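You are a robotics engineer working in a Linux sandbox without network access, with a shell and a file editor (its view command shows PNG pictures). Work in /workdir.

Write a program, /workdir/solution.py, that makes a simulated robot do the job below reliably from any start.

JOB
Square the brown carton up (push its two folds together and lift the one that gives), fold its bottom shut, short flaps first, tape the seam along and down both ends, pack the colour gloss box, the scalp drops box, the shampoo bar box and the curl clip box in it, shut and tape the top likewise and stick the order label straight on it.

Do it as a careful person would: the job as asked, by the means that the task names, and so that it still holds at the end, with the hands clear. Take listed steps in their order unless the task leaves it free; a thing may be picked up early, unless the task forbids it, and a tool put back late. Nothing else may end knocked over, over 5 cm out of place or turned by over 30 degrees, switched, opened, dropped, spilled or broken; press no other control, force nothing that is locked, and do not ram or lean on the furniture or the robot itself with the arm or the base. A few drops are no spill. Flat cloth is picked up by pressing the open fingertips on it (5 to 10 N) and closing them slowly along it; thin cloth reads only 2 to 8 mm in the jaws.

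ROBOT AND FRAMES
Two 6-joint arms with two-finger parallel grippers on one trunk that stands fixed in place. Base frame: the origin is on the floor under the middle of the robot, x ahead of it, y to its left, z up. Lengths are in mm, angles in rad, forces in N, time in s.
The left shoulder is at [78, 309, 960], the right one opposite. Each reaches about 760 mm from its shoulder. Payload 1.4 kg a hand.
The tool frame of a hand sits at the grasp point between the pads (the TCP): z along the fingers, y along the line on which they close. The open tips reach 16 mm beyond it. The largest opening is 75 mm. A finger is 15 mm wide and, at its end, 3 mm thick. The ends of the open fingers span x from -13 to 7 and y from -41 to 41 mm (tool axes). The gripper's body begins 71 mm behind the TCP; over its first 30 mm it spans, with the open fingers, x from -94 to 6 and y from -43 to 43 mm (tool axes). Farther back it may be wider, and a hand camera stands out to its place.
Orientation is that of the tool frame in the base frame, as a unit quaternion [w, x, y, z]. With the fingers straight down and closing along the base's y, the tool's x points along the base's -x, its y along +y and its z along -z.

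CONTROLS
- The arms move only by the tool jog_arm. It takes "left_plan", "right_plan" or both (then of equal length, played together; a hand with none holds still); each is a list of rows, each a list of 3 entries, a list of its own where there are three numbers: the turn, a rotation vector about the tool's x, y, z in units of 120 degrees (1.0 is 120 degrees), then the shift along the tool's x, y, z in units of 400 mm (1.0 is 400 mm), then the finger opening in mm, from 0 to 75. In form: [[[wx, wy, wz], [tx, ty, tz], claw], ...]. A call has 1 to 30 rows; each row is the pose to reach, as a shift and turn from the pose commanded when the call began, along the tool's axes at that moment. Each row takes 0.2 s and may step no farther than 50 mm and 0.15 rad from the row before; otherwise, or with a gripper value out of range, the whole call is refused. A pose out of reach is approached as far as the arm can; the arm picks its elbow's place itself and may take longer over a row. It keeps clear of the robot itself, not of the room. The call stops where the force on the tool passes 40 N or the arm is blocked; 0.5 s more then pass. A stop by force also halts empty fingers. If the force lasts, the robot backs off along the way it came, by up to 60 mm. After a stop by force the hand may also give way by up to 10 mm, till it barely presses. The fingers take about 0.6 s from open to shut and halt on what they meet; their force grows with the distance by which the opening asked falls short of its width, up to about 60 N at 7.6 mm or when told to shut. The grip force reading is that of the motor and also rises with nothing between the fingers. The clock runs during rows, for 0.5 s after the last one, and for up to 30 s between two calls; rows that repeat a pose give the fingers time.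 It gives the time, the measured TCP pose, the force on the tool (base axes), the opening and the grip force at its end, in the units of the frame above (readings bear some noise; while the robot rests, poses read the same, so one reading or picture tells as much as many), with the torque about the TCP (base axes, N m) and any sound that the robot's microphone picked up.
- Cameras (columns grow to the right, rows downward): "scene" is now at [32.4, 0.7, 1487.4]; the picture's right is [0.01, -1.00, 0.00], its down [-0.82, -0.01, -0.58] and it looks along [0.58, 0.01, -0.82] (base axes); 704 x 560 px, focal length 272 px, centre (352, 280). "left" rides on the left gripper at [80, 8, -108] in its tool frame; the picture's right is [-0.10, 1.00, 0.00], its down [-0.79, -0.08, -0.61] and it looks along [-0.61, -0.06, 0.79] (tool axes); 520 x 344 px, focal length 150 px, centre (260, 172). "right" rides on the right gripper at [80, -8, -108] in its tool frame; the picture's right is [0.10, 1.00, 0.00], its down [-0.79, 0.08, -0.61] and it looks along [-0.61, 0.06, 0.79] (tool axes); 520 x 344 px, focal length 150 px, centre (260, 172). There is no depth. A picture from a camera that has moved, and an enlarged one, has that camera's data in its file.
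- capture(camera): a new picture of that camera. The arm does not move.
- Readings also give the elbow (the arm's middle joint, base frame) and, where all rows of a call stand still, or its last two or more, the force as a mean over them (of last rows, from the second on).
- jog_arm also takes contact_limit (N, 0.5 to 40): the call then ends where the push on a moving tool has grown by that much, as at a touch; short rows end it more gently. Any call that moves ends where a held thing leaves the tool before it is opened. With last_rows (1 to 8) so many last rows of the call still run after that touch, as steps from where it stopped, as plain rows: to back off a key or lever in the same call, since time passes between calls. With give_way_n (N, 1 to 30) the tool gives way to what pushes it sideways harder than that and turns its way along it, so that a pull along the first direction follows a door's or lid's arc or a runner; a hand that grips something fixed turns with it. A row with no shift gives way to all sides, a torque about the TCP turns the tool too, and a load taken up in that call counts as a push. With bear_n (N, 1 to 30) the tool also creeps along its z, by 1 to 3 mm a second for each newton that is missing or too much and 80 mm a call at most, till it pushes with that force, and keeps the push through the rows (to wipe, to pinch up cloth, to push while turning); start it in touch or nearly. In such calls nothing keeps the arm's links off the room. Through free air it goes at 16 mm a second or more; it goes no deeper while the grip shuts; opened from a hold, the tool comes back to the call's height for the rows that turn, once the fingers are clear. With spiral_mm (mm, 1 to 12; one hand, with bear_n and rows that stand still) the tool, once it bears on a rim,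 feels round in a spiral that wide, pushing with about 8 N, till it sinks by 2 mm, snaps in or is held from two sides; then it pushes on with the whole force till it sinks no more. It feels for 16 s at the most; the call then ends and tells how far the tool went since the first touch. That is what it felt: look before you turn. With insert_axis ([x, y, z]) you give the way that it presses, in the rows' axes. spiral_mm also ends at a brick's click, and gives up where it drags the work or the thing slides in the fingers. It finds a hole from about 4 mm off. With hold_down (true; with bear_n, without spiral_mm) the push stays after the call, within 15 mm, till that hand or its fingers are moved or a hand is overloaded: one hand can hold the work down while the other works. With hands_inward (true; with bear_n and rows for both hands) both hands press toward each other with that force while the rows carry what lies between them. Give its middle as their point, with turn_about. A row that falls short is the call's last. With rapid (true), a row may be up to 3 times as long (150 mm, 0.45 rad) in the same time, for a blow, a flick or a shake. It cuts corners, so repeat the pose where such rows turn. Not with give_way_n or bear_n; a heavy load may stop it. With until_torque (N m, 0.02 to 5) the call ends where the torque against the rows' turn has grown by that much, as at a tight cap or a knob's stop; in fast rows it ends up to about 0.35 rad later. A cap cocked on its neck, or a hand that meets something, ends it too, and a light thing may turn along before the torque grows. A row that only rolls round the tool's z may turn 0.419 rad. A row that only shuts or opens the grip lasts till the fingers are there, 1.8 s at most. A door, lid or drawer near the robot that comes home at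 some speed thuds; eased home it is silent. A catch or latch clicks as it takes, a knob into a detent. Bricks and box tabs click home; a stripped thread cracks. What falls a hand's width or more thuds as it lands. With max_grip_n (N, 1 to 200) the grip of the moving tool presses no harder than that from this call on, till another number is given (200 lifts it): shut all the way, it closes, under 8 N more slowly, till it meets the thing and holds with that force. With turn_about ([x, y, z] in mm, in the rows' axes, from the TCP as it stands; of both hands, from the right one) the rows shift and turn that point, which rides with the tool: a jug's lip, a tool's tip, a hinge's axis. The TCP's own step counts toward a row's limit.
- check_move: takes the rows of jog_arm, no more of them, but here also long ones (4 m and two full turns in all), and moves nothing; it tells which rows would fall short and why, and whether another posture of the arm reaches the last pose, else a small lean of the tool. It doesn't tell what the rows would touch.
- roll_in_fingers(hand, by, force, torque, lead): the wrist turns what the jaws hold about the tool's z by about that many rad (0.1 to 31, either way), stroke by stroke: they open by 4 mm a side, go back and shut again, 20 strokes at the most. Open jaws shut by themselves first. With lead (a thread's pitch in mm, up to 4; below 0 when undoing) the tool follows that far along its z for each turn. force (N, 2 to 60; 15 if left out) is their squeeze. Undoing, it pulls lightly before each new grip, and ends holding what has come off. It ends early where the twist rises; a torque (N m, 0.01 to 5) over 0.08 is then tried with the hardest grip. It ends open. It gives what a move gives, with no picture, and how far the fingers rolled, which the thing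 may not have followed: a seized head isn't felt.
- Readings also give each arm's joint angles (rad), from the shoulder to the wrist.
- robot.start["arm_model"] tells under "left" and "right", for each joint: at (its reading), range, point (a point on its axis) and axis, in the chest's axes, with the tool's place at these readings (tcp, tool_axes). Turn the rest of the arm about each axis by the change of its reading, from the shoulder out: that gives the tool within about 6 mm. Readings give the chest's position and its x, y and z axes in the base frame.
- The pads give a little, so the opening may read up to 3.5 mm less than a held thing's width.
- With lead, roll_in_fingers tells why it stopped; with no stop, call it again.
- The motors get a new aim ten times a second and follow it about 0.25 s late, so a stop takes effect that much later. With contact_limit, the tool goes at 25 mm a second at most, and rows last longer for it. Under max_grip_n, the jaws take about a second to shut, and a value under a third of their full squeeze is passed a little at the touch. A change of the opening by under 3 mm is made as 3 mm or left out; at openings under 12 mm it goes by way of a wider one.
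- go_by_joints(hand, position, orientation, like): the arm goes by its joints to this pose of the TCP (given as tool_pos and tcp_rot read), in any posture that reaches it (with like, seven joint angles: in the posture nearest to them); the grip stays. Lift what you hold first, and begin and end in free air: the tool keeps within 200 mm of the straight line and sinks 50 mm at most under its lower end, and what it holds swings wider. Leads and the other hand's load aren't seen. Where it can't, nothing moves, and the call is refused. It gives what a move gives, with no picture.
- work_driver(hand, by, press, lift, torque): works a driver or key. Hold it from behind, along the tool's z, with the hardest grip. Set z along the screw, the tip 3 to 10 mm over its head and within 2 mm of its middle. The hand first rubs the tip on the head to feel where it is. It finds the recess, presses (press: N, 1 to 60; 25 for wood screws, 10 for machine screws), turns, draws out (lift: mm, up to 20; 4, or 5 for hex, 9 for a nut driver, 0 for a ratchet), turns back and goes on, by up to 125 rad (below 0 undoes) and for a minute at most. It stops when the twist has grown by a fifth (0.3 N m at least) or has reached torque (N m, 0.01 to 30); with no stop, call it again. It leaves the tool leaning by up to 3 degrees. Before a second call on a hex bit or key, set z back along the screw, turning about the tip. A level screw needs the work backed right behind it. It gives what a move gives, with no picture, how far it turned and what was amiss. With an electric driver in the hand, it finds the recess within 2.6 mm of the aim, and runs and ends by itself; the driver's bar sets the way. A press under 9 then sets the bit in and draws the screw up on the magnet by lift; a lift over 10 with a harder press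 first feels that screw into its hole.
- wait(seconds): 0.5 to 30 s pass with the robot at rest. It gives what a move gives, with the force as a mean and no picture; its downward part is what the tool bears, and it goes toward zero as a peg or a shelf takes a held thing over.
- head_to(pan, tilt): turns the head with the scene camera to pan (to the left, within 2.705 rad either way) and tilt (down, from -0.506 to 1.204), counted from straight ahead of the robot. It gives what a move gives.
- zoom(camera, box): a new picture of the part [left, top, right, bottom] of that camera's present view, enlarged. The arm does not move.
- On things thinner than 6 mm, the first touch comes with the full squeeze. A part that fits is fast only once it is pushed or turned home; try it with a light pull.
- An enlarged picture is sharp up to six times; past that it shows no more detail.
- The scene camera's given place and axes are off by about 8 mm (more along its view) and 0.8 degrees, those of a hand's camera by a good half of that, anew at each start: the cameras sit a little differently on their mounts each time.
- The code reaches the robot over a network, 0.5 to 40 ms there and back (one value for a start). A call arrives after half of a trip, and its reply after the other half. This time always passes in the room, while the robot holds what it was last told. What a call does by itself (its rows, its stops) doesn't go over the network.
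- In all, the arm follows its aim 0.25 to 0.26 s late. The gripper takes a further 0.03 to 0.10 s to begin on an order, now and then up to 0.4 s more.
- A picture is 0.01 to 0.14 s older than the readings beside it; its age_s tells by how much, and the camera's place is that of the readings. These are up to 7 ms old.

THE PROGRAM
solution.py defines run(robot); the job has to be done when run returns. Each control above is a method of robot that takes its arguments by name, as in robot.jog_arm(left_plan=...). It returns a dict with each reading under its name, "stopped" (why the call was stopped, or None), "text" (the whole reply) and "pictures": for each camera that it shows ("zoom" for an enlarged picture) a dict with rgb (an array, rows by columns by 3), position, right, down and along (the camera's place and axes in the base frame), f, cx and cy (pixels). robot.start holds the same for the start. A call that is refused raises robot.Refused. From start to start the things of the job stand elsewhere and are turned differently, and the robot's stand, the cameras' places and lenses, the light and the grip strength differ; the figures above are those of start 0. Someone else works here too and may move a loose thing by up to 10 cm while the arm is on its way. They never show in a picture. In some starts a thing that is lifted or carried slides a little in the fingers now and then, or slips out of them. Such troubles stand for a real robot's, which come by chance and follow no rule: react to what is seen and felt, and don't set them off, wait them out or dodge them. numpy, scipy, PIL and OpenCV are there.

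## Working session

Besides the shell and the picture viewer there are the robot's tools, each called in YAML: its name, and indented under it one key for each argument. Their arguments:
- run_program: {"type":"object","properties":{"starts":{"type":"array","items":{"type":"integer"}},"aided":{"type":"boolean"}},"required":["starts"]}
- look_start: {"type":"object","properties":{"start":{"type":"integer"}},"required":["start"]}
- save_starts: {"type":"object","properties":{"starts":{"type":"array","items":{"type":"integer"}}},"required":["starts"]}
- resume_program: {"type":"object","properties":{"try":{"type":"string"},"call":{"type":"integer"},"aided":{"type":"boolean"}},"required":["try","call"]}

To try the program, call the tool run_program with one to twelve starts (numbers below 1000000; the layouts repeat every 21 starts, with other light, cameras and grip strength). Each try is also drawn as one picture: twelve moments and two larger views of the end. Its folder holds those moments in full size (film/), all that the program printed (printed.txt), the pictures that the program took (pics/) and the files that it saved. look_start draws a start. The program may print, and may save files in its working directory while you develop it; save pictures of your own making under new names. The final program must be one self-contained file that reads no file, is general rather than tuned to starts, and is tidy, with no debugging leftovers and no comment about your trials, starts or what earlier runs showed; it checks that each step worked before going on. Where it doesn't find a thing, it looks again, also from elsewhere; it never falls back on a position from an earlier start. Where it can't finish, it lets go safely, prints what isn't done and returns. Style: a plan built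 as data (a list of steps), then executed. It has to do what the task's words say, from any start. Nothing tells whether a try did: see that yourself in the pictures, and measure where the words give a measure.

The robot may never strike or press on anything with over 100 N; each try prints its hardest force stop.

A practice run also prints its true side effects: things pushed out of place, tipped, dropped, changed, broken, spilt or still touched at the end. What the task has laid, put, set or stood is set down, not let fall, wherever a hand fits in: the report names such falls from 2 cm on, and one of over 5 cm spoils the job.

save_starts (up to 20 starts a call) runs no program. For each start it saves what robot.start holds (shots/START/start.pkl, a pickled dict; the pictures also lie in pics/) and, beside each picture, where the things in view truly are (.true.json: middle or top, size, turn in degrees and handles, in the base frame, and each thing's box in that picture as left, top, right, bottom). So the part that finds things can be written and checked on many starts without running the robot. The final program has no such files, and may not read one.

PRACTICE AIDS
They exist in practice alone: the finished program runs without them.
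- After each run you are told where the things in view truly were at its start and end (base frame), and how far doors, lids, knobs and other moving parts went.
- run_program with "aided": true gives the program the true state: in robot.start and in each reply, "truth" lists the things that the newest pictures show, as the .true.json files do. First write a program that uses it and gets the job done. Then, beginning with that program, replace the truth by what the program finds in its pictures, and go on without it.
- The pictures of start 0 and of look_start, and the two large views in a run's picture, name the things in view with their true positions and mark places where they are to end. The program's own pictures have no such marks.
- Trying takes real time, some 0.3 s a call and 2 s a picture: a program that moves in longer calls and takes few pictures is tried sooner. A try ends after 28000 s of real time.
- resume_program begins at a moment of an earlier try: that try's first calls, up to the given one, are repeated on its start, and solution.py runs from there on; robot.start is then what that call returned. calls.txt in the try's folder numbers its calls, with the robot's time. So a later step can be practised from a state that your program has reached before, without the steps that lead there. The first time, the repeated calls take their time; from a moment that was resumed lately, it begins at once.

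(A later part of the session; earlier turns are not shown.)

```bash
cd /workdir && cat src/70_carton.py
```

```text
# ---------------------------------------------------------------- squaring and turning the carton

WORK_YAW = 105.0


class Squaring:
    """The hands' places for squaring a flat carton: the left one pins the ledge by which the lower layer's flap
    stands out, and so holds the left fold, while the right one pushes the right fold toward it and lifts it."""

    def __init__(self, flat):
        self.along = along = unit(level(flat.along))
        self.away = away = np.cross(along, EZ)
        left_fold, self.hinge = (level(crease) + TABLE * EZ for crease in flat.creases()[:2])
        self.ledge = left_fold - 115 * along - (HEIGHT / 2 + FLAP) * away
        self.pin = frame(0.75 * away - 0.4 * along - EZ, y=away)
        self.slant = frame(0.3 * away + 0.7 * along - 0.7 * EZ, x=-away)

    def pinning(self, depth, height, force=ZERO):
        return tip_at(self.ledge + depth * self.away + height * EZ, self.pin, force=force)

    def pushing(self, angle, radius, tilt=None, push=0.0, height=0.0):
        R = self.slant if tilt is None else frame(sin(tilt) * self.along - cos(tilt) * EZ, x=-self.away)
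        point = self.hinge + radius * (sin(angle) * EZ - cos(angle) * self.along) + height * EZ
        return tip_at(point, R, force=push * (self.along + EZ / 3))


def squaring_eases(job, flat):
    plan, around, loose = Squaring(flat), job.solids("carton"), job.solids("carton", "table")
    yield (plan.ledge[0] - job.top()[0, 0]) / 20
    yield from job.body.eases("right", [(way, around) for way in (plan.pushing(0, 166, 25), plan.pushing(21, 141, 45), plan.pushing(137, 110))])
    yield from job.body.eases("left", [(plan.pinning(-8, 4), around)])
    yield from (clearance(flat.sheared(angle).solids(), loose) / 10 for angle in (2, 135))


def lay_ready(job):
    """Slide the flat carton to where it can be squared and bent past square without touching anything."""
    for _ in range(4):
        start = measure(job)
        if least(squaring_eases(job, start)) > 0.55:
            return
        options = [(norm(shift[:2]) / 400 + abs(yaw - start.yaw) / 200, start.placed(*start.centre[:2] + shift, yaw))
                   for shift in grid((-60, 121, 10), (-90, 121, 10)) for yaw in range(75, 111, 5)]
        goal, ease = best_of(options, lambda flat: squaring_eases(job, flat))
        log('lay', place_of(start), '->', place_of(goal), round(ease, 2))
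        if ease < least(squaring_eases(job, start)) + 0.15:
            break
        course = [start.placed(*place_of(start) + f * (place_of(goal) - place_of(start))) for f in np.linspace(0, 1, 5)]
        drag(job, "carton", {hand: [there.shell.at(115 * side, 5, 0) for there in course] for hand, side in SIDE.items()})
        job.carton = goal
    feasible((None, least(squaring_eases(job, measure(job)))), "square the carton")


def pin_ledge(job, plan):
    body = job.body
    body.move(plan.pinning(-8, 10), exact=1)
    body.move(plan.pinning(-8, 0, -2 * EZ), hold=2, tag='table')
    table = body.left.tip[2] - TABLE
    for depth in (-8, 1, 5, 8):
        body.move(plan.pinning(depth, table + 6), exact=3)
    body.move(plan.pinning(8, table + 3, 2 * plan.away - 12 * EZ), hold=2, tag='press')


def lying_guesses(carton):
    return [carton.sheared(angle) for angle in (2, 20, 40, 60, 80, 95)]


def square_up(job):
    """Open the carton and bend it past square, so that its creases spring back to square."""
    body = job.body
    if measure(job, *lying_guesses(job.carton), shear=8).angle < 12:
        lay_ready(job)
    start = job.carton
    if start.angle > 80:
        return
    plan = Squaring(start)
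    arc = [(0, 142, 25, 2, -6), (6, 141, 25, 3), (13, 141, 32, 3), (21, 141, 45, 3),
           (30, 135, None, 3), (42, 125, None, 3), (60, 120, None, 1), (80, 120, None, 1), (100, 120, None, 1)]
    first = max((k for k, point in enumerate(arc) if point[0] < start.angle - 12), default=0)
    angle, _, tilt = arc[first][:3]
    job.travel(left=plan.pinning(-12, 35), right=plan.pushing(angle, 166 + 14 * (first > 0), tilt, height=35 * (first < 2)))
    pin_ledge(job, plan)
    if first == 0:
        body.move(right=plan.pushing(0, 166, 25, height=10), exact=1)
        body.move(right=plan.pushing(0, 166, 25, height=-6), hold=2)
    body.move(right=plan.pushing(*arc[first]), step=4, hold=2, tag='touch')
    if first < 3:
        body.move(right=[plan.pushing(*point) for point in arc[first + 1:4]], step=3, turn=2, hold=1, tag='lift')
        job.carton = start.sheared(22)
        if measure(job, start, shear=6, movable=()).angle < 10:
            raise Failed("the fold does not lift")
    body.move(right=[plan.pushing(*point) for point in arc[max(first, 4):]], step=8, turn=3)
    body.move(right=[plan.pushing(120, 112), plan.pushing(137, 110)], step=8, hold=2, tag='over')
    job.carton = start.sheared(88)
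    body.wait(7)
    body.move(right=[plan.pushing(angle, 110) for angle in (120, 100, 80, 60)], step=12)
    body.move([plan.pinning(8, 15), plan.pinning(-35, 30)], plan.pushing(60, 150), step=15)
    if measure(job, *lying_guesses(job.carton), shear=8).angle < 80:
        raise Failed("the carton does not stay square")


def on_flap(flap, hold, grip):
    """The jaws on a flap: so far along it, slanted so much in its plane, and with the camera to this side."""
    shift, slant, side = hold
    along, normal, out = flap.axes.T
    return Way(flap.at(shift, 0, 10), frame(sin(slant) * along - cos(slant) * out, y=side * normal), grip, ZERO, ZERO)


def raising(start, x, y, yaw):
    """The poses through which the lying carton turns up, over its far edge, to stand at this place."""
    axis, twist, course = unit(level(start.along)), yaw - start.yaw, []
    for angle, share, lift in ((0, 0, 0), (12, 0.1, 10), (30, 0.4, 14), (55, 0.8, 14), (78, 1, 12), (90, 1, -3)):
        there = start.put(start.centre[:2] + share * (vec(x, y) - start.centre[:2]), rot(EZ, share * twist) @ rot(axis, angle) @ start.axes)
        course.append(replace(there, centre=there.centre + lift * EZ))
    return course


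def stand_up(job):
    """Take the lying carton by the upper of its near flaps and turn it up, to stand on the flaps of its top."""
    body, start, key = job.body, measure(job, shear=3), ("back", BOTTOM)
    if start.axes[2, 2] < -0.9:
        return
    around, loose = job.solids("carton"), job.solids("carton", "table")
    options = []
    for dx, dy, yaw in product((0, 20, 40), (0, -40, 40, -80), (WORK_YAW, 95)):
        course = raising(start, *job.spot + (dx, dy), yaw)
        room = min(clearance(there.solids(), loose) for there in course[2:]) / 12
        among = [(there.flap(*key), around + [s for s in there.solids() if norm(s.centre - there.flap(*key).centre) > 1]) for there in course]
        options += [((dx + abs(dy)) / 300 + (WORK_YAW - yaw) / 100 + (abs(shift) + abs(slant)) / 500, (hand, (shift, slant, side), course, room, among))
                    for hand, shift, slant, side in product(SIDE, (0, -25, 25, -50, 50), range(-60, 61, 5), (1, -1))]

    def checks(option):
        hand, hold, _, room, among = option
        yield room
        yield from body.eases(hand, [(on_flap(flap, hold, 50 if k in (0, 5) else 4), solids) for k, (flap, solids) in enumerate(among)])

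    found = best_of(options, checks)
    hand, hold, course, _, _ = feasible(found, "stand the carton up")
    log('hold', hand, hold, place_of(course[-1]), round(found[1], 2))
    arm, grasp = body.arms[hand], on_flap(start.flap(*key), hold, 50)
    job.travel(**{hand: grasp.moved(-70 * grasp.R[:, 2])})
    body.move(**{hand: grasp}, step=15, exact=1)
    body.move(**{hand: Way(grip=0.0)}, hold=9, max_grip_n=25, tag='clamped')
    if not 1 < arm.width < 8:
        raise Failed("the flap is not in the fingers")
    body.move(**{hand: [on_flap(there.flap(*key), hold, 0.0) for there in course[1:-1]]}, step=14, turn=5, tag='led')
    body.move(**{hand: on_flap(course[-1].flap(*key), hold, 0.0)}, step=8, turn=4, exact=1, tag='set')
    body.move(**{hand: Way(grip=50.0)}, hold=2, max_grip_n=200)
    body.move(**{hand: arm.goal.moved(-55 * arm.goal.R[:, 2])}, step=20)
    job.carton = course[-1].put(course[-1].centre)
    if measure(job, start, shear=3).axes[2, 2] > -0.9:
        raise Failed("the carton has fallen back")


def pinch_spots(carton, axis, point):
    """Spots on the two walls across this axis of the carton, in line with this point, for the hand on either side:
    each one's place and the way into its wall, in the carton's axes."""
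    side, spots = np.sign(carton.axes[1, axis]), {}
    for hand in SIDE:
        wall = max(map(carton.wall, WALLS), key=lambda wall: -side * SIDE[hand] * wall.axes[:, 1] @ carton.axes[:, axis])
        inward = wall.axes[:, 1]
        spots[hand] = (point - ((point - wall.centre) @ inward + BOARD / 2) * inward - carton.centre) @ carton.axes, inward @ carton.axes
    return spots


@dataclass
class Lead:
    """The carton's way through some poses, led by a fingertip on each of two spots that push so hard and weigh on it so much."""
    course: list
    spots: dict
    force: float
    weighs: tuple = (0.0,)

    def touch(self, hand, R, k, push):
        there, (place, way) = self.course[k], self.spots[hand]
        tip = touching(there.shell.at(*place), there.axes @ way, R, push)
        return replace(tip, force=tip.force - self.weighs[min(k, len(self.weighs) - 1)] * EZ) if push > 0 else tip

    def plan(self, job):
        """The tool axes for each hand, and the ease."""
        last, around = len(self.course) - 1, job.solids("carton")
        room = min(clearance(there.solids(), job.solids("carton", "table")) for there in self.course[last // 2:]) / 10
        if room < 0:
            return None, room
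        marks = [(0, -25), (last, -25)] + [(k, 0) for k in {0, last // 3, 2 * last // 3, last}]
        among = [around + self.course[k].solids() for k, _ in marks]
        options = {h: [R for R in downward(72) if min(R[:, 2] @ there.axes @ way for there in self.course) > 0.25] for h, (_, way) in self.spots.items()}
        R, ease = job.aim(lambda h, axes: [(self.touch(h, axes, *mark), solids) for mark, solids in zip(marks, among)], options)
        return R, min(ease, room)

    def run(self, job):
        body, last, R = job.body, len(self.course) - 1, feasible(self.plan(job), "lead the carton")

        def both(stations, push):
            return {h: [self.touch(h, R[h], k, push) for k in stations] for h in SIDE}

        job.travel(**{h: self.touch(h, R[h], 0, -25) for h in SIDE})
        body.move(**both([0], -7), exact=2, tag='near')
        body.move(**both([0], self.force), step=4, hold=1)
        for k in range(1, last + 1, 3):
            body.move(**both(range(k, min(k + 3, last + 1)), self.force), step=10, hold=1)
        body.move(**both([last], 0), step=4)
        body.move(**both([last], -25), step=8)
        job.carton = self.course[-1]


def shoving(start, xy, twist, axis):
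    course = [start.placed(*start.centre[:2] + f * (xy - start.centre[:2]), start.yaw + f * twist)
              for f in np.linspace(0, 1, 4 + int(abs(twist) / 12))]
    return Lead(course, pinch_spots(start, axis, start.centre + 22 * EZ), 4 + len(start.goods) / 4)


def bring(job, xy, yaw, slack=20):
    """Slide and turn the carton to this place, a stroke at a time, each by a pair of walls that face the hands."""
    for _ in range(8):
        start = job.carton
        turn = (yaw - start.yaw + 100) % 360 - 100
        if abs(turn) < slack / 3 and norm(xy - start.centre[:2]) < slack:
            return
        options = []
        for axis in (0, 1):
            line = azimuth(start.axes[:, axis]) % 180
            if abs(start.axes[2, axis]) < 0.1 and 25 < line < 155:
                twists = {float(np.clip(turn, min(limit - line, 0), max(180 - limit - line, 0))) for limit in (32, 42, 52, 62)}
                options += [(abs(turn - twist) / 100 + abs(line + twist / 2 - 90) / 1000, shoving(start, xy, twist, axis)) for twist in twists
                            if abs(twist) > 10 or twist == turn]
        feasible(best_of(options, lambda lead: [lead.plan(job)[1]], 0.6), "turn the carton").run(job)
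        measure(job, shear=1)
    raise Failed("the carton does not get to its place")


def seam_way(carton):
    """Along the carton, toward the robot's left."""
    return unit(level(carton.along)) * np.sign(carton.along[1])


def nearest_yaw(carton, yaw):
    return carton.yaw + wrap(yaw - carton.yaw, 180)


def tipping(start):
    """The carton tips away from the robot onto its next face, held by its end walls near their upper far corner."""
    axis = seam_way(start)
    away = np.cross(axis, EZ)

    def extent(carton):
        spread = np.vstack([solid.corners() for solid in carton.solids()])
        return (spread @ away).max(), spread[spread[:, 2] < TABLE + 1.5] @ away

    far, course = extent(start)[0], []
    for angle in (0, 6, 14, 24, 34, 45, 57, 70, 82, 90):
        there = start.put(start.centre[:2], rot(axis, angle) @ start.axes)
        out, feet = extent(there)
        shift = min(far - (feet.max() if angle < 90 else feet.min()), far + 100 - out)
        course.append(replace(there, centre=there.centre + shift * away))
    corner = max(start.wall("left").corners(), key=lambda point: point @ (away + EZ))
    return Lead(course, pinch_spots(start, 0, corner - 16 * (away + EZ)), 5, (0, 1.5, 1.5, 1.5, 1, 0.5))


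def turn_upright(job):
    """Tip the carton over twice, each time from a place with room behind it."""
    for _ in range(4):
        start = measure(job)
        if start.axes[2, 2] > 0.9:
            return
        near = job.top()[0, 0] + 62
        places = [start.placed(x, job.spot[1] + dy, nearest_yaw(start, yaw)) for x, dy, yaw in product((max(near, 370), near), (0, -40, 40, -80), (90, 100))]
        options = [(0.1 + 0.01 * k, there) for k, there in enumerate(places)] + [(0, start)]
        there = feasible(best_of(options, lambda there: [tipping(there).plan(job)[1]], 0.6), "tip the carton over")
        bring(job, there.centre[:2], there.yaw, 15)
        before = job.carton
        tipping(before).run(job)
        measure(job, before)
    raise Failed("the carton does not tip over")
```

```bash
cd /workdir && cat src/72_flaps.py src/74_tape.py src/76_pack.py; cat dev/x21.py dev/fake.py dev/lay.py dev/mk.sh
```

```text
# ---------------------------------------------------------------- folding flaps

def pressing(carton, key, angle, R, push, radius=63, aside=0):
    """The fingertips on a flap's outer face at this angle; a push under 0 is a gap of so many mm."""
    point = carton.on_flap(*key, angle, radius, 3 + max(-push, 0))
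    normal = unit(point - carton.on_flap(*key, angle, radius, 100))
    return tip_at(point + aside * carton.wall(key[0]).axes[:, 0], R, force=max(push, 0) * np.clip(angle / 25, 0, 1) * normal)


def flap_angles(job, names, end, *guesses):
    """Measure these flaps, which may stand at any of these angles."""
    carton = job.carton
    shapes = [replace(carton, flaps={**carton.flaps, **{(name, end): angle for name, angle in zip(names, angles)}})
              for angles in product(guesses, repeat=len(names)) if guesses]
    carton = measure(job, *shapes, flaps=[(name, end) for name in WALLS], shear=2)
    return [carton.flaps[name, end] for name in names]


def plan_pair(job, end, angles):
    """Which hand takes which of these flaps and with what tool axes; and the ease."""
    carton, plans = job.carton, []
    for names in (list(angles), list(angles)[::-1]):
        names = dict(zip(SIDE, names))
        if carton.wall(names["left"]).centre[1] > carton.wall(names["right"]).centre[1] - 90:
            stages = [{h: max(carton.flaps[name, end], min(stage, angles[name])) for h, name in names.items()} for stage in (0, 45, 90, 180)]
            among = [job.solids("carton") + replace(carton, flaps={**carton.flaps, **{(names[h], end): a for h, a in stage.items()}}).solids()
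                     for stage in stages]
            R, ease = job.aim(lambda h, axes: [(pressing(carton, (names[h], end), stage[h], axes, 0 if k else -22), among[k]) for k, stage in enumerate(stages)],
                              dict.fromkeys(SIDE, downward(60)))
            plans.append(((names, R), ease))
    return max(plans, key=lambda plan: plan[1])


def fold_pair(job, end, angles, force, seconds):
    """Fold two facing flaps to these angles at once, one with each hand, so that their pushes balance; and hold them so long."""
    body, carton = job.body, job.carton
    names, R = feasible(plan_pair(job, end, angles), "fold the flaps")

    def at(hand, stage, push, share=1.0):
        key = names[hand], end
        angle = max(carton.flaps[key], min(stage, share * angles[names[hand]]))
        return pressing(carton, key, angle, R[hand], push * min(1, (stage + 1) / (angle + 1)) if push > 0 else push)

    def both(stages, push):
        return {h: [at(h, stage, push) for stage in stages] for h in SIDE}

    job.travel(exact=1, **{h: at(h, 0, -22) for h in SIDE})
    body.move(**both([0], -9), exact=2, tag='near')
    for stages in ((0, 10, 20, 30), (45, 60), np.linspace(60, max(angles.values()), 6)[1:]):
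        body.move(**both(stages, force), step=6, hold=1, tag='fold')
    body.wait(seconds)
    body.move(**{h: [at(h, 180, 0, share) for share in np.linspace(1, 0.45, 6)] for h in SIDE}, step=10)
    body.move(**{h: at(h, 180, -14, 0.4) for h in SIDE}, step=10)
    for name, angle in angles.items():
        job.carton = job.carton.folded([name], end, 0.6 * angle)


def fold_short(job, end):
    """A flap springs back by two fifths, so the short ones are bent well past shut: else the long ones would catch on their corners."""
    if end == BOTTOM:
        measure(job, shear=2)
        bring(job, job.spot, nearest_yaw(job.carton, WORK_YAW), 30)
    for angle in (132, 138, 144):
        fold_pair(job, end, dict.fromkeys(SHORT, angle), 4.5, 6)
        if min(flap_angles(job, SHORT, end, 60, 85)) > 83:
            return
    raise Failed("the short flaps do not stay down")


def fold_long(job, end):
    measure(job, shear=2)
    fold_pair(job, end, dict.fromkeys(LONG, 90), 6, 6)
    if min(flap_angles(job, LONG, end, 15, 50)) < 38:
        raise Failed("the long flaps do not fold")


def on_seam(carton, along, above=0.0, aside=0.0):
    """A point on the upper end of the standing carton, so far from its middle toward the robot's left and away from it."""
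    d = seam_way(carton)
    return carton.centre + along * d + aside * np.cross(d, EZ) + ((HEIGHT + BOARD) / 2 + above) * EZ


def hold_shut(job, end, force=14):
    """Press the long flaps down with the left hand's fingers astride the seam, and keep them so."""
    body, carton = job.body, job.carton
    shut = carton.folded(WALLS, end, 90)
    among = job.solids("carton") + shut.solids()
    R = feasible(job.aim(lambda _, axes: [(tip_at(on_seam(carton, 65, above), axes, 44), among) for above in (0, 60)],
                         {"left": astride(np.cross(seam_way(carton), EZ))}), "hold the flaps")["left"]
    job.travel(exact=1, left=tip_at(on_seam(carton, 65, 62), R, 50))
    body.move(left=[tip_at(on_seam(carton, 65, above), R, grip, -share * force * EZ) for above, grip, share in ((38, 50, 0), (15, 44, 0.7), (1, 40, 1))],
              step=6, hold=2, tag='shut')
    job.carton = shut
    if body.left.tip[2] - on_seam(carton, 65)[2] > 12:
        raise Failed("the long flaps do not shut")
    measure(job, shear=1, movable=())


# ---------------------------------------------------------------- taping

HALF = LENGTH / 2 + BOARD
WORKING_HOLD = on_handle(20, -1)
# The roller's way up the right end and over its edge: along the seam, above it, the handle's pitch, and the push along and down.
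UP_THE_END = [(-HALF - 12, -8, 125, 6, -1), (-HALF - 9, 8, 110, 4, 0), (-HALF + 4, 12, 100, 2, 4)]


def gun_eases(job, gun):
    yield from hold_eases(job, GUN, gun, "right", WORKING_HOLD, 1)


def turn_gun_handy(job):
    """Lay the gun so that the right hand can take it the way that it works with it."""
    home, others = job.things[GUN], job.solids(GUN, "table", "carton")
    work = np.array([(*job.spot, TABLE + 30, 0)])
    goals = []
    for dx, dy, yaw in grid((-210, 31, 30), (-120, 91, 30), (20, 71, 10)):
        gun = KINDS[GUN].at(home.centre[0] + dx, home.centre[1] + dy, yaw)
        parts = [gun.bears(part) for part in KINDS[GUN].bulk]
        if job.on_table(parts) > 0 and gaps(work, parts).min() > 215 and clearance(parts, others) > 25 and (ease := least(gun_eases(job, gun))) > 0.3:
            goals.append((norm((dx, dy)) / 600 + abs(yaw - home.yaw) / 300 + 1 - ease, gun))
    carry(job, GUN, *feasible(best_carry(job, GUN, home, goals, ["right"]), "turn the tape gun"))


def take_gun(job):
    gun = find(job, GUN)
    job.gun_home = job.gun_home or gun
    if least(gun_eases(job, gun)) < 0.3:
        turn_gun_handy(job)
        find(job, GUN)
    take(job, GUN, "right", WORKING_HOLD)


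def return_gun(job):
    for _ in range(3):
        gun = find(job, GUN)
        if norm(gun.centre - job.gun_home.centre) < 15 and abs(wrap(gun.yaw - job.gun_home.yaw)) < 8:
            return
        carry(job, GUN, *feasible(best_carry(job, GUN, gun, [(0, job.gun_home)], ["right"]), "put the tape gun back"))
    raise Failed("the tape gun does not get back to its place")


def rolling(job, along, above, pitch, ahead=0.0, down=0.0):
    """The gun with its roller so far along the seam and above it, its handle so steeply ahead, and pushing so hard ahead and down."""
    d = seam_way(job.carton)
    u, w = -cos(pitch) * d - sin(pitch) * EZ, cos(pitch) * EZ - sin(pitch) * d
    axes, roller, force = np.column_stack([u, w, np.cross(u, w)]), on_seam(job.carton, along, above), ahead * d - down * EZ
    way = job.held.at(Solid(roller - axes @ ROLLER, axes, ZERO), force)
    return replace(way, torque=np.cross(roller - way.p, force) / 1000)


def roll_on(job, points, **pace):
    job.body.move(right=[rolling(job, *point) for point in points], hold=1, **pace, tag='roll')
    check_held(job)
    if job.body.right.miss()[0] > 22:
        raise Failed("the tape gun is caught")


def tape(job, end):
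    """Tape one end wall from below, over its edge and on along the seam, while the left hand holds the carton and its flaps."""
    body, carton = job.body, measure(job, flaps=[(name, end) for name in LONG], shear=1)
    wall = max((name for name in SHORT if (name, end) not in job.taped), key=lambda name: carton.wall(name).axes[:, 1] @ heading(WORK_YAW))
    bring(job, job.spot, WORK_YAW + 180 * (wall == "left"), 30)
    take_gun(job)
    hold_shut(job, end)
    job.travel(right=rolling(job, -HALF - 45, -58, 125))
    reseat(job)
    body.move(right=rolling(job, -HALF - 22, -58, 125), step=10, exact=2, tag='near')
    roll_on(job, [(-HALF - 12, -58, 125, 6)] * 2, step=4)
    for point in UP_THE_END:
        roll_on(job, [point], step=3, turn=3)
    roll_on(job, [(-60, 12, 85, 1.5, 6), (-32, 12, 80, 1.5, 6)], step=6, turn=3)
    body.move(left=[body.left.goal.moved(ZERO, ZERO), body.left.goal.moved(45 * EZ, ZERO)], step=15)
    job.park("left")
    roll_on(job, [(40, 12, 70, 1.5, 6)], step=8)
    body.move(right=[rolling(job, 40, 12, 70), rolling(job, 40, 55, 70)], step=8)
    put(job, job.held.origin)
    if min(flap_angles(job, LONG, end, 55)) < 82:
        raise Failed("the tape does not hold the flaps")
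    job.carton = job.carton.folded(WALLS, end, 90)
    view(job, "right", on_seam(job.carton, -HALF, -30), seam_way(job.carton) - 0.4 * EZ, 230, 220)
    job.taped.add((wall, end))


# ---------------------------------------------------------------- packing

# Two stacks toward the right end leave room to bend the left flap well past shut: along the seam, aside, and on what.
SLOTS = {"colour gloss box": (-28, 27, None), "scalp drops box": (-28, -27, None),
         "shampoo bar box": (-36, 28, "colour gloss box"), "curl clip box": (-10, -29, "scalp drops box")}


def slot(carton, name):
    along, aside, under = SLOTS[name]
    x, y, _ = on_seam(carton, along, 0, aside)
    return standing(x, y, TABLE + 2 * BOARD + 0.75 + (BOXES[under][2] if under else 0), azimuth(seam_way(carton)) - 90, BOXES[name])


def plan_packing(job, name):
    return best_carry(job, name, job.things[name], either_way(slot(job.carton, name), (0, -5, 5, -10, 10)))


def pack(job, name):
    measure(job)
    find(job, name)
    how, ease = plan_packing(job, name)
    if ease < 0.25:
        set_aside(job, name)
        find(job, name)
        how = feasible(plan_packing(job, name), f"pack the {name}")
    carry(job, name, *how)
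    box = seen_from(job, how[0], name, slot(job.carton, name))
    del job.things[name]
    job.carton.goods[name] = job.carton.shell.local(box or slot(job.carton, name))


STEPS=[('survey',survey),('room',make_room),('square',square_up),('stand',stand_up),('short',fold_short,BOTTOM),('long',fold_long,BOTTOM),
 ('tape1',tape,BOTTOM),('tape2',tape,BOTTOM),('upright',turn_upright)]+[(n.split()[0],pack,n) for n in BOXES]+[('gunback',return_gun)]
"""Dry run of solution.py on a perfect robot from the surveyed layouts: fake.py K [last step]"""
import sys, pickle, os, json, types, numpy as np
k = sys.argv[1]; os.makedirs(f'/tmp/fake/{k}', exist_ok=True); os.chdir(f'/tmp/fake/{k}')
if os.path.exists('out.txt'): os.remove('out.txt')
M = types.ModuleType('solution'); sys.modules['solution'] = M; G = M.__dict__
exec(compile(open('/workdir/solution.py').read(), 'solution.py', 'exec'), G)
class Fake:
    class Refused(Exception): pass
    start = {}; t = 0
    def reply(s):
        out = dict(t=round(s.t, 1), stopped=None, text='')
        for h, a in s.job.body.arms.items():
            q = a.solve(a.goal); q = np.clip(q - a.zero - M.droop(h, q) + M.SAG * a.effort(a.goal, q), M.LOW, M.HIGH)
            out.update({h + '_joint angles': np.insert(q, 2, 0), h + '_width': s.width(h, a), h + '_force': [0, 0, 0]})
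        return out
    def width(s, h, a):
        if a.goal.grip: a.had = None; return a.goal.grip
        if getattr(a, 'had', None): return a.had
        if a.width > 15:
            for n, t in s.job.things.items():
                if n in M.BOXES and np.linalg.norm(t.centre - a.goal.p) < 55: a.had = t.size[0]; return a.had
                if n == M.GUN and np.linalg.norm(t.centre - a.goal.p) < 90: a.had = 21.8; return 21.8
            if np.linalg.norm(s.job.carton.flap('back', -1).centre - a.goal.p) < 60: a.had = 3; return 3
        return 0.0
    def jog_arm(s, **k): s.t += 0.5 + 0.2 * len(k.get('left_plan') or k.get('right_plan')); return s.reply()
    def wait(s, seconds): s.t += seconds; return s.reply()
    def go_by_joints(s, **k): s.t += 0.7; return s.reply()
f = Fake()
_thaw = M.thaw
def thaw(o):
    x = _thaw(o)
    if isinstance(x, M.Job):
        f.job = x
        for a, v in dict(spot=None, lane=None, gun_home=None, taped=set()).items(): vars(x).setdefault(a, v)
        vars(x.carton).setdefault('goods', {})
    return x
M.thaw = thaw
M.Eyes.look = lambda *a, **k: None
def measure(job, *guesses, movable=tuple(M.SIDE), **k):
    c = job.carton
    for key, a in c.flaps.items():
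        if key[0] in M.SHORT and 78 < a < 84: c.flaps[key] = 85
    M.clear_picture(job, c.solids(), 500, movable); return c
def find(job, name):
    M.clear_picture(job, M.kind_for(name, job.things[name]).parts(M.place_of(job.things[name])), 300); return job.things[name]
M.measure, M.find = measure, find
M.seen_from = lambda job, hand, name, thing: thing
M.reseat = M.peek = M.see = lambda *a, **k: None
M.Arm.learn = lambda *a: None
for name in ('wall_taped', 'label_pose'):
    if 'FAKE_' + name in G: G[name] = G['FAKE_' + name]
if len(sys.argv) > 3: M.STATE = open(f'state_{sys.argv[3]}.txt').read().split()[1]
else: M.STATE = open(f'/workdir/v/lay/{k}.txt').read().split()[1]
if len(sys.argv) > 2 and sys.argv[2] != '-': M.STEPS = M.STEPS[:[s[0] for s in M.STEPS].index(sys.argv[2]) + 1]
M.RETRY = False
M.run(f)
exec(open('/workdir/dev/data.py').read())
import base64
def lay(k):
    job=thaw(pickle.loads(base64.b64decode(open(f'/workdir/v/lay/{k}.txt').read().split()[1]))[2]); return job
def hull(s): return cv2.convexHull(s.corners()[:,:2].astype(np.float32))[:,0]
def plan_view(job,extra=(),title='',k=0.5):
    W,H=int(1400*k),int(800*k); im=np.full((H,W,3),255,np.uint8)
    def px(xy): return np.column_stack([(600-xy[:,1])*k,(950-xy[:,0])*k]).astype(np.int32)
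    col={'colour gloss box':(130,60,200),'scalp drops box':(0,150,60),'shampoo bar box':(220,200,0),'curl clip box':(240,100,180),GUN:(220,0,0),'table':(150,110,70)}
    for n,t in job.things.items():
        for s in borne(KINDS[n].bulk,t): cv2.polylines(im,[px(hull(s))],True,col.get(n,(0,0,0)),1,cv2.LINE_AA)
    for s in job.carton.solids(): cv2.polylines(im,[px(hull(s))],True,(200,130,40),1,cv2.LINE_AA)
    for s in extra: cv2.polylines(im,[px(hull(s))],True,(0,120,255),1,cv2.LINE_AA)
    for x in (300,400,500,600): cv2.line(im,(0,int((950-x)*k)),(8,int((950-x)*k)),(0,0,0))
    cv2.line(im,(int(600*k),H-20),(int(600*k),H),(0,0,0)); cv2.putText(im,title,(10,25),0,0.8,(0,0,0),2)
    return im
if __name__=='__main__':
    sheet([plan_view(lay(k),title=str(k)) for k in range(21)],4,w=500)
    for k in range(21):
        j=lay(k); (n,f),(r,l)=j.top(); print(k,'edge',round(n),'left',round(l),'carton',place_of(j.carton).round(),'gun',place_of(j.things[GUN]).round(),'label',place_of(j.things[LABEL]).round(),'leaf',place_of(j.things['leaflet']).round())
def fk(k,step):
    return thaw(pickle.loads(base64.b64decode(open(f'/tmp/fake/{k}/state_{step}.txt').read().split()[1]))[2])
#!/bin/bash
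# mk.sh experiment.py [run step] : solution.py = src/* + harness + experiment (+ the state after that step of that run)
cd /workdir
cat src/[1-8]*.py dev/harness.py $1 > solution.py
if [ -n "$2" ]; then d=$(ls -d runs/$2*); read n s < $d/state_$3.txt; echo "STATE='$s'" >> solution.py; echo "resume $(basename $d) call $n: $(grep "^$n " $d/calls.txt)"; fi
python3 -m py_compile solution.py; date
```

```bash
cd /workdir && cat src/40_eyes.py src/45_fit.py
```

```text
# ---------------------------------------------------------------- the cameras

@dataclass
class Picture:
    """A picture with its camera's place, its axes (right, down, along) as columns, and the pixels that the arms may hide."""
    camera: str
    rgb: np.ndarray
    p: np.ndarray
    R: np.ndarray
    f: float
    c: np.ndarray
    hidden: np.ndarray = None

    @classmethod
    def given(cls, camera, shot):
        return cls(camera, np.asarray(shot["rgb"], np.uint8), vec(*shot["position"]),
                   frame(shot["along"], x=vec(*shot["right"])), shot["f"], vec(shot["cx"], shot["cy"]) - 0.5)

    @property
    def size(self):
        return np.array(self.rgb.shape[1::-1])

    @cached_property
    def hsv(self):
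        return cv2.cvtColor(cv2.GaussianBlur(self.rgb / np.float32(255), (0, 0), 1), cv2.COLOR_RGB2HSV).transpose(2, 0, 1)

    @cached_property
    def tones(self):
        """Brightness and, magnified, two colour differences, all as ratios."""
        logs = np.log(cv2.GaussianBlur(self.rgb.astype(np.float32), (0, 0), 0.7) + 25)
        return logs @ np.float32([(0.33, 2, 0.5), (0.33, -2, 0.5), (0.33, 0, -1)])

    def depth(self, points):
        return (points - self.p) @ self.R[:, 2]

    def pixels(self, points):
        d = (points - self.p) @ self.R
        return self.c + self.f * d[..., :2] / np.maximum(d[..., 2:], 1)

    def beyond(self, pixels):
        """Points far out on the rays through these pixels."""
        return self.p + 3000 * ((pixels - self.c) / self.f @ self.R[:, :2].T + self.R[:, 2])

    def covered(self, spheres):
        """The pixels in which any of the spheres shows."""
        mask = np.zeros(self.rgb.shape[:2], np.uint8)
        ring = np.array([heading(a) for a in range(0, 360, 30)])
        for *centre, radius in spheres:
            if self.depth(vec(*centre)) > radius + 2:
                rim = centre + radius * ring @ frame(centre - self.p, y=self.R[:, 1]).T
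                cv2.fillConvexPoly(mask, np.clip(self.pixels(rim), -9999, 9999).astype(np.int32), 1)
        return mask > 0


class Eyes:
    """Takes pictures and tells where they were truly taken from."""

    def __init__(self, body):
        self.body = body
        self.whole = {camera: Picture.given(camera, shot) for camera, shot in body.robot.start["pictures"].items()}
        self.mounts = {"scene": (ZERO, np.eye(3))}
        for hand, arm in body.arms.items():
            p, R = chain(hand, arm.reading)[:2]
            self.mounts[hand] = (self.whole[hand].p - p) @ R, R.T @ self.whole[hand].R

    def placed(self, picture):
        bearer = self.body.arms.get(picture.camera, self.whole["scene"])
        offset, axes = self.mounts[picture.camera]
        return replace(picture, p=bearer.p + bearer.R @ offset, R=bearer.R @ axes)

    def correct(self, mounts, joints):
        self.mounts = mounts
        for hand, arm in self.body.arms.items():
            arm.zero, arm.shift = joints[hand]
            arm.read(self.body.last)
            arm.goal = replace(arm.goal, p=arm.p, R=arm.R)

    def turn_head(self, pan, tilt):
        self.body.take(self.body.robot.head_to(pan=pan, tilt=tilt))
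        self.whole["scene"] = Picture.given("scene", self.body.robot.capture(camera="scene")["pictures"]["scene"])

    def look(self, camera, target=None, span=None):
        """A new picture: the whole view, or one so many mm wide round the target."""
        if camera in SIDE:
            self.body.wait(0.5)
        if target is None:
            shot = self.body.robot.capture(camera=camera)["pictures"][camera]
        else:
            whole = self.placed(self.whole[camera])
            half = whole.size / 2 * np.clip(span * whole.f / max(whole.depth(target), 1) / whole.size[0], 1 / 6, 1)
            middle = np.clip(whole.pixels(target), half, whole.size - half)
            box = np.r_[middle - half, middle + half].round().astype(int).tolist()
            shot = self.body.robot.zoom(camera=camera, box=box)["pictures"]["zoom"]
        picture = self.placed(Picture.given(camera, shot))
        return replace(picture, hidden=picture.covered(self.body.spheres()))


def sample(image, pixels):
    return cv2.remap(image, pixels.astype(np.float32), None, cv2.INTER_LINEAR, borderMode=cv2.BORDER_REPLICATE)


def landmarks(picture):
    """Marks that can be told again from elsewhere: their rays in the camera's axes, and what they look like.

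    They are sought in a stereographic copy, where a wide lens does not stretch them.
    """
    scale = 2 * picture.f * (1.0 if picture.camera == "scene" else 2.2)
    rim = (np.array(list(product((0, 0.5, 1), repeat=2))) * picture.size - picture.c) / picture.f
    rim = scale * rim / (1 + np.sqrt(1 + (rim**2).sum(1, keepdims=True)))

    def rays(xy):
        s = (xy + rim.min(0)) / scale
        n = (s**2).sum(-1, keepdims=True)
        return np.concatenate([2 * s, 1 - n], -1) / (1 + n)

    grid = rays(np.stack(np.meshgrid(*map(np.arange, np.ptp(rim, axis=0))), -1))
    source = (grid[..., :2] / grid[..., 2:] * picture.f + picture.c).astype(np.float32)
    grey = cv2.remap(cv2.cvtColor(picture.rgb, cv2.COLOR_RGB2GRAY), source, None, cv2.INTER_CUBIC)
    mask = cv2.erode(cv2.remap(255 * (~picture.hidden).astype(np.uint8), source, None, cv2.INTER_NEAREST), np.ones((9, 9), np.uint8))
    marks, looks = cv2.SIFT_create(2500, contrastThreshold=0.02, enable_precise_upscale=True).detectAndCompute(grey, mask)
    if looks is None:
        return np.empty((0, 3)), np.empty((0, 128), np.float32)
    return rays(np.array([mark.pt for mark in marks])), np.sqrt(looks / looks.sum(1, keepdims=True))


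def skew(p, ray, other_p, other_ray):
    """By what angle two rays miss each other."""
    base = (other_p - p) / np.linalg.norm(other_p - p, axis=-1, keepdims=True)
    normal, other_normal = np.cross(base, ray), np.cross(base, other_ray)
    return (normal * other_ray).sum(-1) / np.sqrt((normal**2 + other_normal**2).sum(-1) + 1e-4)


def pair_up(pictures, marks):
    """The marks seen in two pictures from different places: the two pictures' numbers and the two rays."""
    pairs = []
    for a, b in combinations(range(len(pictures)), 2):
        if norm(pictures[a].p - pictures[b].p) < 60 or min(len(marks[a][0]), len(marks[b][0])) < 8:
            continue
        unlike = 1 - marks[a][1] @ marks[b][1].T
        i, j = np.arange(len(unlike)), unlike.argmin(1)
        best, second = np.partition(unlike, 1, axis=1)[:, :2].T
        rays, other_rays = marks[a][0], marks[b][0][j]
        good = (unlike.argmin(0)[j] == i) & (best < 0.6 * second) & (best < 0.12)
        good &= np.abs(skew(pictures[a].p, rays @ pictures[a].R.T, pictures[b].p, other_rays @ pictures[b].R.T)) < 0.17
        if good.sum() >= 8:
            pairs.append((np.full(good.sum(), a), np.full(good.sum(), b), rays[good], other_rays[good]))
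    if not pairs:
        raise Failed("the cameras show nothing in common")
    return [np.concatenate(part) for part in zip(*pairs)]


def adjust(poses, doubt, pairs):
    """The errors, each about as large as its doubt, for which the cameras' poses make the pairs of rays meet; and how many then do."""
    a, b, rays, other_rays = pairs
    x = np.zeros(len(doubt))
    columns = np.hstack([6 * a[:, None] + np.arange(6), 6 * b[:, None] + np.arange(6)]).ravel()
    for slack in (0.08, 0.05, 0.03, 0.015, 0.008, 0.004, 0.003, 0.002, 0.002, 0.002):
        p, R = poses(x * doubt)
        nudged = [poses((x + 0.01 * step) * doubt) for step in np.eye(len(x))]
        motion = np.array([np.hstack([p2 - p, rotvec(R2 @ R.transpose(0, 2, 1))]).ravel() for p2, R2 in nudged]).T / 0.01
        u, v = np.einsum("nij,nj->ni", R[a], rays), np.einsum("nij,nj->ni", R[b], other_rays)
        miss = skew(p[a], u, p[b], v)
        by_shift = [(skew(p[a] + 1e-3 * axis, u, p[b], v) - miss) / 1e-3 for axis in np.eye(3)]
        by_turn = [(skew(p[a], u + 1e-6 * np.cross(axis, u), p[b], v) - miss) / 1e-6 for axis in np.eye(3)]
        by_other_turn = [(skew(p[a], u, p[b], v + 1e-6 * np.cross(axis, v)) - miss) / 1e-6 for axis in np.eye(3)]
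        weight = 1 / (1 + (miss / slack)**2) / slack / 3
        slopes = np.column_stack(by_shift + by_turn + [-s for s in by_shift] + by_other_turn) * weight[:, None]
        J = sparse.csr_matrix((slopes.ravel(), columns, np.arange(0, slopes.size + 1, 12)), shape=(len(miss), 6 * len(p)))
        x -= np.linalg.solve(motion.T @ (J.T @ J).toarray() @ motion + np.eye(len(x)), motion.T @ (J.T @ (miss * weight)) + x)
    met = np.abs(miss) < 0.004
    return x * doubt, np.bincount(np.r_[a[met], b[met]], minlength=len(p))


def calibrate(eyes, shots):
    """Find the errors of the joints, of the arms' places and of the cameras' mounts from pictures of the same things.

    Each shot is a picture, the joint readings of the arm that took it, and its landmarks. It gives the pictures with their true places.
    """
    arms, pictures = eyes.body.arms, [picture for picture, _, _ in shots]
    mount_doubt, arm_doubt = vec(3, 3, 3, 0.007, 0.007, 0.007), vec(0.012, 0.012, 0.012, 0.05, 0.04, 0.04, 10, 10, 6)
    doubt = np.r_[2 * mount_doubt, mount_doubt, mount_doubt, arm_doubt, arm_doubt]

    def errors(x):
        parts = np.split(x, (6, 12, 18, 27))
        mounts = {camera: (eyes.mounts[camera][0] + e[:3], turned(e[3:]) @ eyes.mounts[camera][1]) for camera, e in zip(("scene", *SIDE), parts)}
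        return mounts, {hand: (arms[hand].zero + e[:6], arms[hand].shift + e[6:]) for hand, e in zip(SIDE, parts[3:])}

    def poses(x):
        mounts, joints = errors(x)
        out = []
        for picture, reading, _ in shots:
            p, R = eyes.whole["scene"].p, eyes.whole["scene"].R
            if picture.camera in SIDE:
                zero, shift = joints[picture.camera]
                p, R = chain(picture.camera, reading + zero + droop(picture.camera, reading))[:2]
                p = p + shift
            out.append((p + R @ mounts[picture.camera][0], R @ mounts[picture.camera][1]))
        return [np.array(part) for part in zip(*out)]

    x, met = adjust(poses, doubt, pair_up(pictures, [marks for _, _, marks in shots]))
    log('met', met)
    if min(sum(count > 40 for count, picture in zip(met, pictures) if picture.camera == hand) for hand in SIDE) < 7:
        raise Failed("the cameras do not agree")
    placed = [replace(picture, p=p, R=R) for picture, p, R in zip(pictures, *poses(x))]
    eyes.correct(*errors(x))
    return placed




# ---------------------------------------------------------------- finding things in pictures

def ramp(value, low, high):
    return np.clip((value - low) / (high - low), 0, 1).astype(np.float32)


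def hued(hue, spread, vivid):
    """Tells for each pixel, from 0 to 1, how well it has this hue and at least this saturation."""
    def tint(picture):
        h, s, v = picture.hsv
        return ramp(np.abs(wrap(h - hue)), spread + 4, spread - 4) * ramp(s, 0.6 * vivid, vivid) * ramp(v, 0.1, 0.2)
    return tint


def cardboard(picture):
    """Board is yellower and lighter than the other browns in view."""
    h, s, v = picture.hsv
    brown = hued(31, 19, 0.25)(picture) * ramp(s, 0.75, 0.65)
    shade = h + 12 * np.log(v + 0.02)
    middle = np.percentile(shade[brown > 0.5], (20, 97)).mean() if (brown > 0.5).any() else 0
    return brown * ramp(shade, middle - 5, middle + 5)


def white(picture):
    h, s, v = picture.hsv
    return ramp(s, 0.25, 0.15) * ramp(v, 0.45, 0.6)


def round_about(place, reach):
    return np.column_stack([place[:2] - reach, place[:2] + reach])


def spots(picture, tint, parts, area, yaws):
    """Places on the table (x, y, yaw), the best first, where these parts, given about the origin,
    would cover what has this tint and leave bare what is round them."""
    height = np.mean([part.centre[2] for part in parts])
    eye = picture.p - vec(*np.mean(area, 1), 0)
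    radius = max(np.linalg.norm(part.corners() - height * EZ, axis=1).max() for part in parts) * 1.4
    cell = max(3.0, radius / 60)
    half = int(radius / cell) + 6
    grid = np.stack(np.meshgrid(*(np.arange(low - half * cell, high + half * cell, cell) for low, high in area), [height], indexing="ij"), -1)[:, :, 0]
    pixels = picture.pixels(grid)
    plan = sample(tint(picture) * ~picture.hidden, pixels) * ((pixels >= 0) & (pixels < picture.size)).all(-1)
    rays = 3 * np.stack(np.meshgrid(*[cell * np.arange(-half, half + 1)] * 2, [height], indexing="ij"), -1).reshape(-1, 3) - 2 * eye
    matches = []
    for yaw in yaws:
        inside = np.any([part.hides(eye @ rot(EZ, yaw), rays @ rot(EZ, yaw)) for part in parts], 0).reshape(2 * half + 1, -1)
        ring = ndimage.binary_dilation(inside, iterations=5) & ~inside
        matches.append(cv2.filter2D(plan, -1, inside / inside.sum() - ring / ring.sum())[half:-half, half:-half])
    match, turn, grid = np.max(matches, 0), np.argmax(matches, 0), grid[half:-half, half:-half, :2]
    enough, places = max(0.6 * match.max(), 0.12), []
    while match.max() >= enough and len(places) < 6:
        best = np.unravel_index(match.argmax(), match.shape)
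        places.append(vec(*grid[best], yaws[turn[best]]))
        match[np.linalg.norm(grid - grid[best], axis=-1) < 80] = 0
    return places


class Tracing:
    """The edges of some solids that a picture should show, and how much like an edge it looks across each, within so many mm."""

    def __init__(self, picture, solids, others, tint, reach):
        self.picture = picture
        scale = picture.f / max(picture.depth(np.mean([solid.centre for solid in solids], 0)), 80)
        self.mark(solids, others, max(4.0, 6 / scale))
        self.span = int(reach * scale) + 3
        self.profiles = self.across(solids, tint, max(0.6, scale * reach / 12)) if len(self.owner) else np.zeros((0, 2 * self.span + 1))

    def mark(self, solids, others, spacing):
        picture, marks = self.picture, []
        for k, solid in enumerate(solids):
            for a, b in solid.edges(picture.p):
                count = int(norm(b - a) / spacing + 0.7)
                marks += [(k, *(a + (i + 0.5) / count * (b - a)), *(solid.axes @ (b - a) / count)) for i in range(count)]
        marks = np.array(marks).reshape(-1, 7)
        self.owner, self.local = marks[:, 0].astype(int), marks[:, 1:4]
        points = self.points(solids)
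        at = picture.pixels(points)
        run = picture.pixels(points + marks[:, 4:] / 2) - picture.pixels(points - marks[:, 4:] / 2)
        length = np.linalg.norm(run, axis=1)
        self.open = (length > 1.5) & (picture.depth(points) > 40) & ~np.any([s.hides(picture.p, points) for s in solids + others], 0)
        column, row = np.clip(at, 0, picture.size - 1).astype(int).T
        shown = self.open & ((at > 3) & (at < picture.size - 4)).all(1) & ~picture.hidden[row, column]
        self.owner, self.local, self.at, self.run = self.owner[shown], self.local[shown], at[shown], run[shown]
        self.normal = (run[shown] / length[shown, None]) @ [(0, 1), (-1, 0)]

    def points(self, solids):
        centres, axes = (np.array([getattr(solid, k) for solid in solids])[self.owner] for k in ("centre", "axes"))
        return centres + np.einsum("nij,nj->ni", axes, self.local)

    def across(self, solids, tint, blur):
        picture = self.picture
        lines = self.at[:, None] + np.arange(-self.span - 1, self.span + 2)[:, None] * self.normal[:, None]

        def read(image):
            return np.mean([sample(image, lines + f * self.run[:, None]) for f in (-0.6, -0.3, 0, 0.3, 0.6)], 0)

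        tones = read(picture.tones)
        contrast = np.linalg.norm(tones[:, 2:] - tones[:, :-2], axis=2)
        profiles = contrast**2 / (contrast**2 + 0.08**2)
        profiles = profiles * (0.6 + 0.4 * contrast / ndimage.maximum_filter1d(contrast + 1e-6, 7, axis=1))
        if tint is not None:
            beside = [picture.beyond(self.at + side * 2 * self.normal) for side in (1, -1)]
            inward = np.subtract(*(np.any([solid.hides(picture.p, rays) for solid in solids], 0).astype(float) for rays in beside))
            step = ndimage.gaussian_filter1d(read(tint(picture))[:, 1:-1], 1.5 * blur + 0.5, axis=1, order=1) * 2.5 * (1.5 * blur + 0.5)
            profiles = profiles + inward[:, None] * step
        return ndimage.gaussian_filter1d(profiles, blur, axis=1)

    def offsets(self, solids):
        """How far, in pixels, the edges of these solids lie from the marked ones."""
        return ((self.picture.pixels(self.points(solids)) - self.at) * self.normal).sum(1)

    def scores(self, offsets):
        place = np.clip(offsets + self.span, 0, 2 * self.span - 1e-6)
        low, rows = place.astype(int), np.arange(len(self.owner))
        return self.profiles[rows, low] * (1 - place + low) + self.profiles[rows, low + 1] * (place - low)


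def fit(shape, guess, doubt, pictures, others=(), tint=None, reaches=(30, 10, 4)):
    """The values, within some of their doubt of the guess, for which the edges of shape's solids lie on edges in the pictures.

    It also gives how well they then do, about 0.2 where there is nothing and over 0.5 where the thing is.
    """
    rng, x, doubt = np.random.default_rng(0), np.zeros(len(guess)), vec(*doubt)
    for reach in reaches:
        tracings = [Tracing(picture, shape(guess + x * doubt), list(others), tint, reach) for picture in pictures]
        nudged = [shape(guess + (x + 0.01 * step) * doubt) for step in np.eye(len(x))]
        slopes = [np.array([tracing.offsets(solids) / 0.01 for solids in nudged]) for tracing in tracings]
        spread = np.minimum(1.5, 0.6 / (np.hstack([np.abs(slope) / tracing.span for slope, tracing in zip(slopes, tracings)]).max(1, initial=1e-6)))
        best = np.zeros(len(x))
        for size in np.geomspace(1, 0.04, 22):
            trials = best + size * spread * rng.normal(size=(160, len(x))) * (rng.random((160, len(x))) < rng.random((160, 1))**2 + 1 / len(x))
            trials[0] = best
            score = sum(tracing.scores(trials @ slope).sum(1) for slope, tracing in zip(slopes, tracings))
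            best = trials[np.argmax(score - 0.5 * ((x + trials)**2).sum(1))]
        x = x + best
    scores = np.concatenate([tracing.scores(best @ slope) for slope, tracing in zip(slopes, tracings)])
    return guess + x * doubt, float(scores.sum() / (len(scores) + 10))


def block(centre, size, kind=Solid, axes=np.eye(3)):
    return kind(vec(*centre), axes, vec(*size))


@dataclass
class Kind:
    """What a thing looks like, and how well its edges must fit for it to count as seen.

    Its parts are given in its own axes: those that show, those that have its tint, and those that take room.
    """
    size: tuple
    tint: callable = None
    sure: float = 0.8
    foot: float = TABLE
    yaws: range = range(-90, 90, 5)
    shown: list = None
    tinted: list = None
    bulk: list = None

    def __post_init__(self):
        self.shown = self.shown or [block(ZERO, self.size)]
        self.tinted, self.bulk = self.tinted or self.shown, self.bulk or self.shown

    def at(self, x, y, yaw, rise=0.0):
        return standing(x, y, self.foot + rise, yaw, self.size)

    def parts(self, place):
        return [self.at(*place).bears(part) for part in self.shown]

    def guesses(self, area, picture):
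        """Places in the area where it may be; each is tried again by itself, as the camera sees it from there."""
        parts = [self.at(0, 0, 0).bears(part) for part in self.tinted]
        return [again for place in spots(picture, self.tint, parts, area, self.yaws)
                for again in spots(picture, self.tint, parts, round_about(place, 30), self.yaws)[:1]]

    def confirm(self, place, pictures, others):
        """Its place (x, y, yaw) near this one, as the pictures show it; None if it is not there."""
        place, score = fit(self.parts, place, (6, 6, 3), pictures, others, self.tint, (12, 4))
        log('   confirm', place, round(score, 2))
        return place if score > self.sure else None

    def seek(self, area, pictures, others):
        """Its place in this area of the first picture; None if it is not there."""
        reach, guesses = np.clip(max(self.size) / 6, 20, 60), self.guesses(area, pictures[0])
        for starts in (guesses, [place + vec(0, 0, turn * self.yaws.step) for place in guesses[:2] for turn in (-12, -6, 6, 12, 18)]):
            rough = [fit(self.parts, place, (reach / 2, reach / 2, 2 * self.yaws.step), pictures[:1] + pictures[1::3], others, self.tint, (reach, reach / 3, 6))
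                     for place in starts]
            found = self.confirm(max(rough, key=lambda pair: pair[1])[0], pictures, others) if rough else None
            if found is not None:
                return found
        return None


def kind_of(carton):
    """The carton in its present shape."""
    yaw = round(azimuth(carton.along))
    return Kind((LENGTH, WIDTH, 0), cardboard, 0.5, 0.0, range(yaw - 45, yaw + 46, 5), carton.placed(0, 0, 0).solids())


GUN_RED = [block((-90, -17.5, -1), (128, 25, 22)), block(ROLL + 24 * EZ, (75, 75, 1), Drum)]
EASEL = block((-29, 0, 0), (2, 420, 297), axes=rot(EY, 27))
KINDS = {
    **{name: Kind(size, hued(*tint)) for (name, size), tint in zip(BOXES.items(), ((264, 18, 0.3), (145, 28, 0.25), (56, 11, 0.35), (322, 27, 0.17)))},
    GUN: Kind((307, 125, 58), hued(0, 12, 0.45), 0.68, yaws=range(-180, 180, 5), tinted=GUN_RED,
              shown=GUN_RED + [block(ROLL, (107, 107, 48), Drum), block(ROLLER, (24, 24, 54), Drum), block(ROLL + 26 * EZ, (28, 28, 5), Drum)],
              bulk=[block((-90, -17.5, -4), (128, 25, 40)), block(ROLL, (100, 100, 58)), block((110, -35, 0), (87, 55, 58))]),
    LABEL: Kind((114, 76, 0.8), white, 0.9, TABLE + 74.6),
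    "label feeder": Kind((118, 120, 75)),
    "leaflet": Kind((193, 420, 265), white, 0.8, yaws=range(-30, 31, 3), shown=[EASEL], tinted=[block((-45, 0, -125), (110, 430, 2))],
                    bulk=[replace(EASEL, size=vec(8, 420, 297)), block((67, 0, 0), (60, 420, 265))]),
    "table": Kind((700, 1200, 25), hued(27, 13, 0.38), 0.45, TABLE - 25, range(-2, 3))}


def kind_for(name, thing):
    """A box looks as its present size has it, whichever face it lies on."""
    return Kind(tuple(thing.size), KINDS[name].tint) if name in BOXES else KINDS[name]
```

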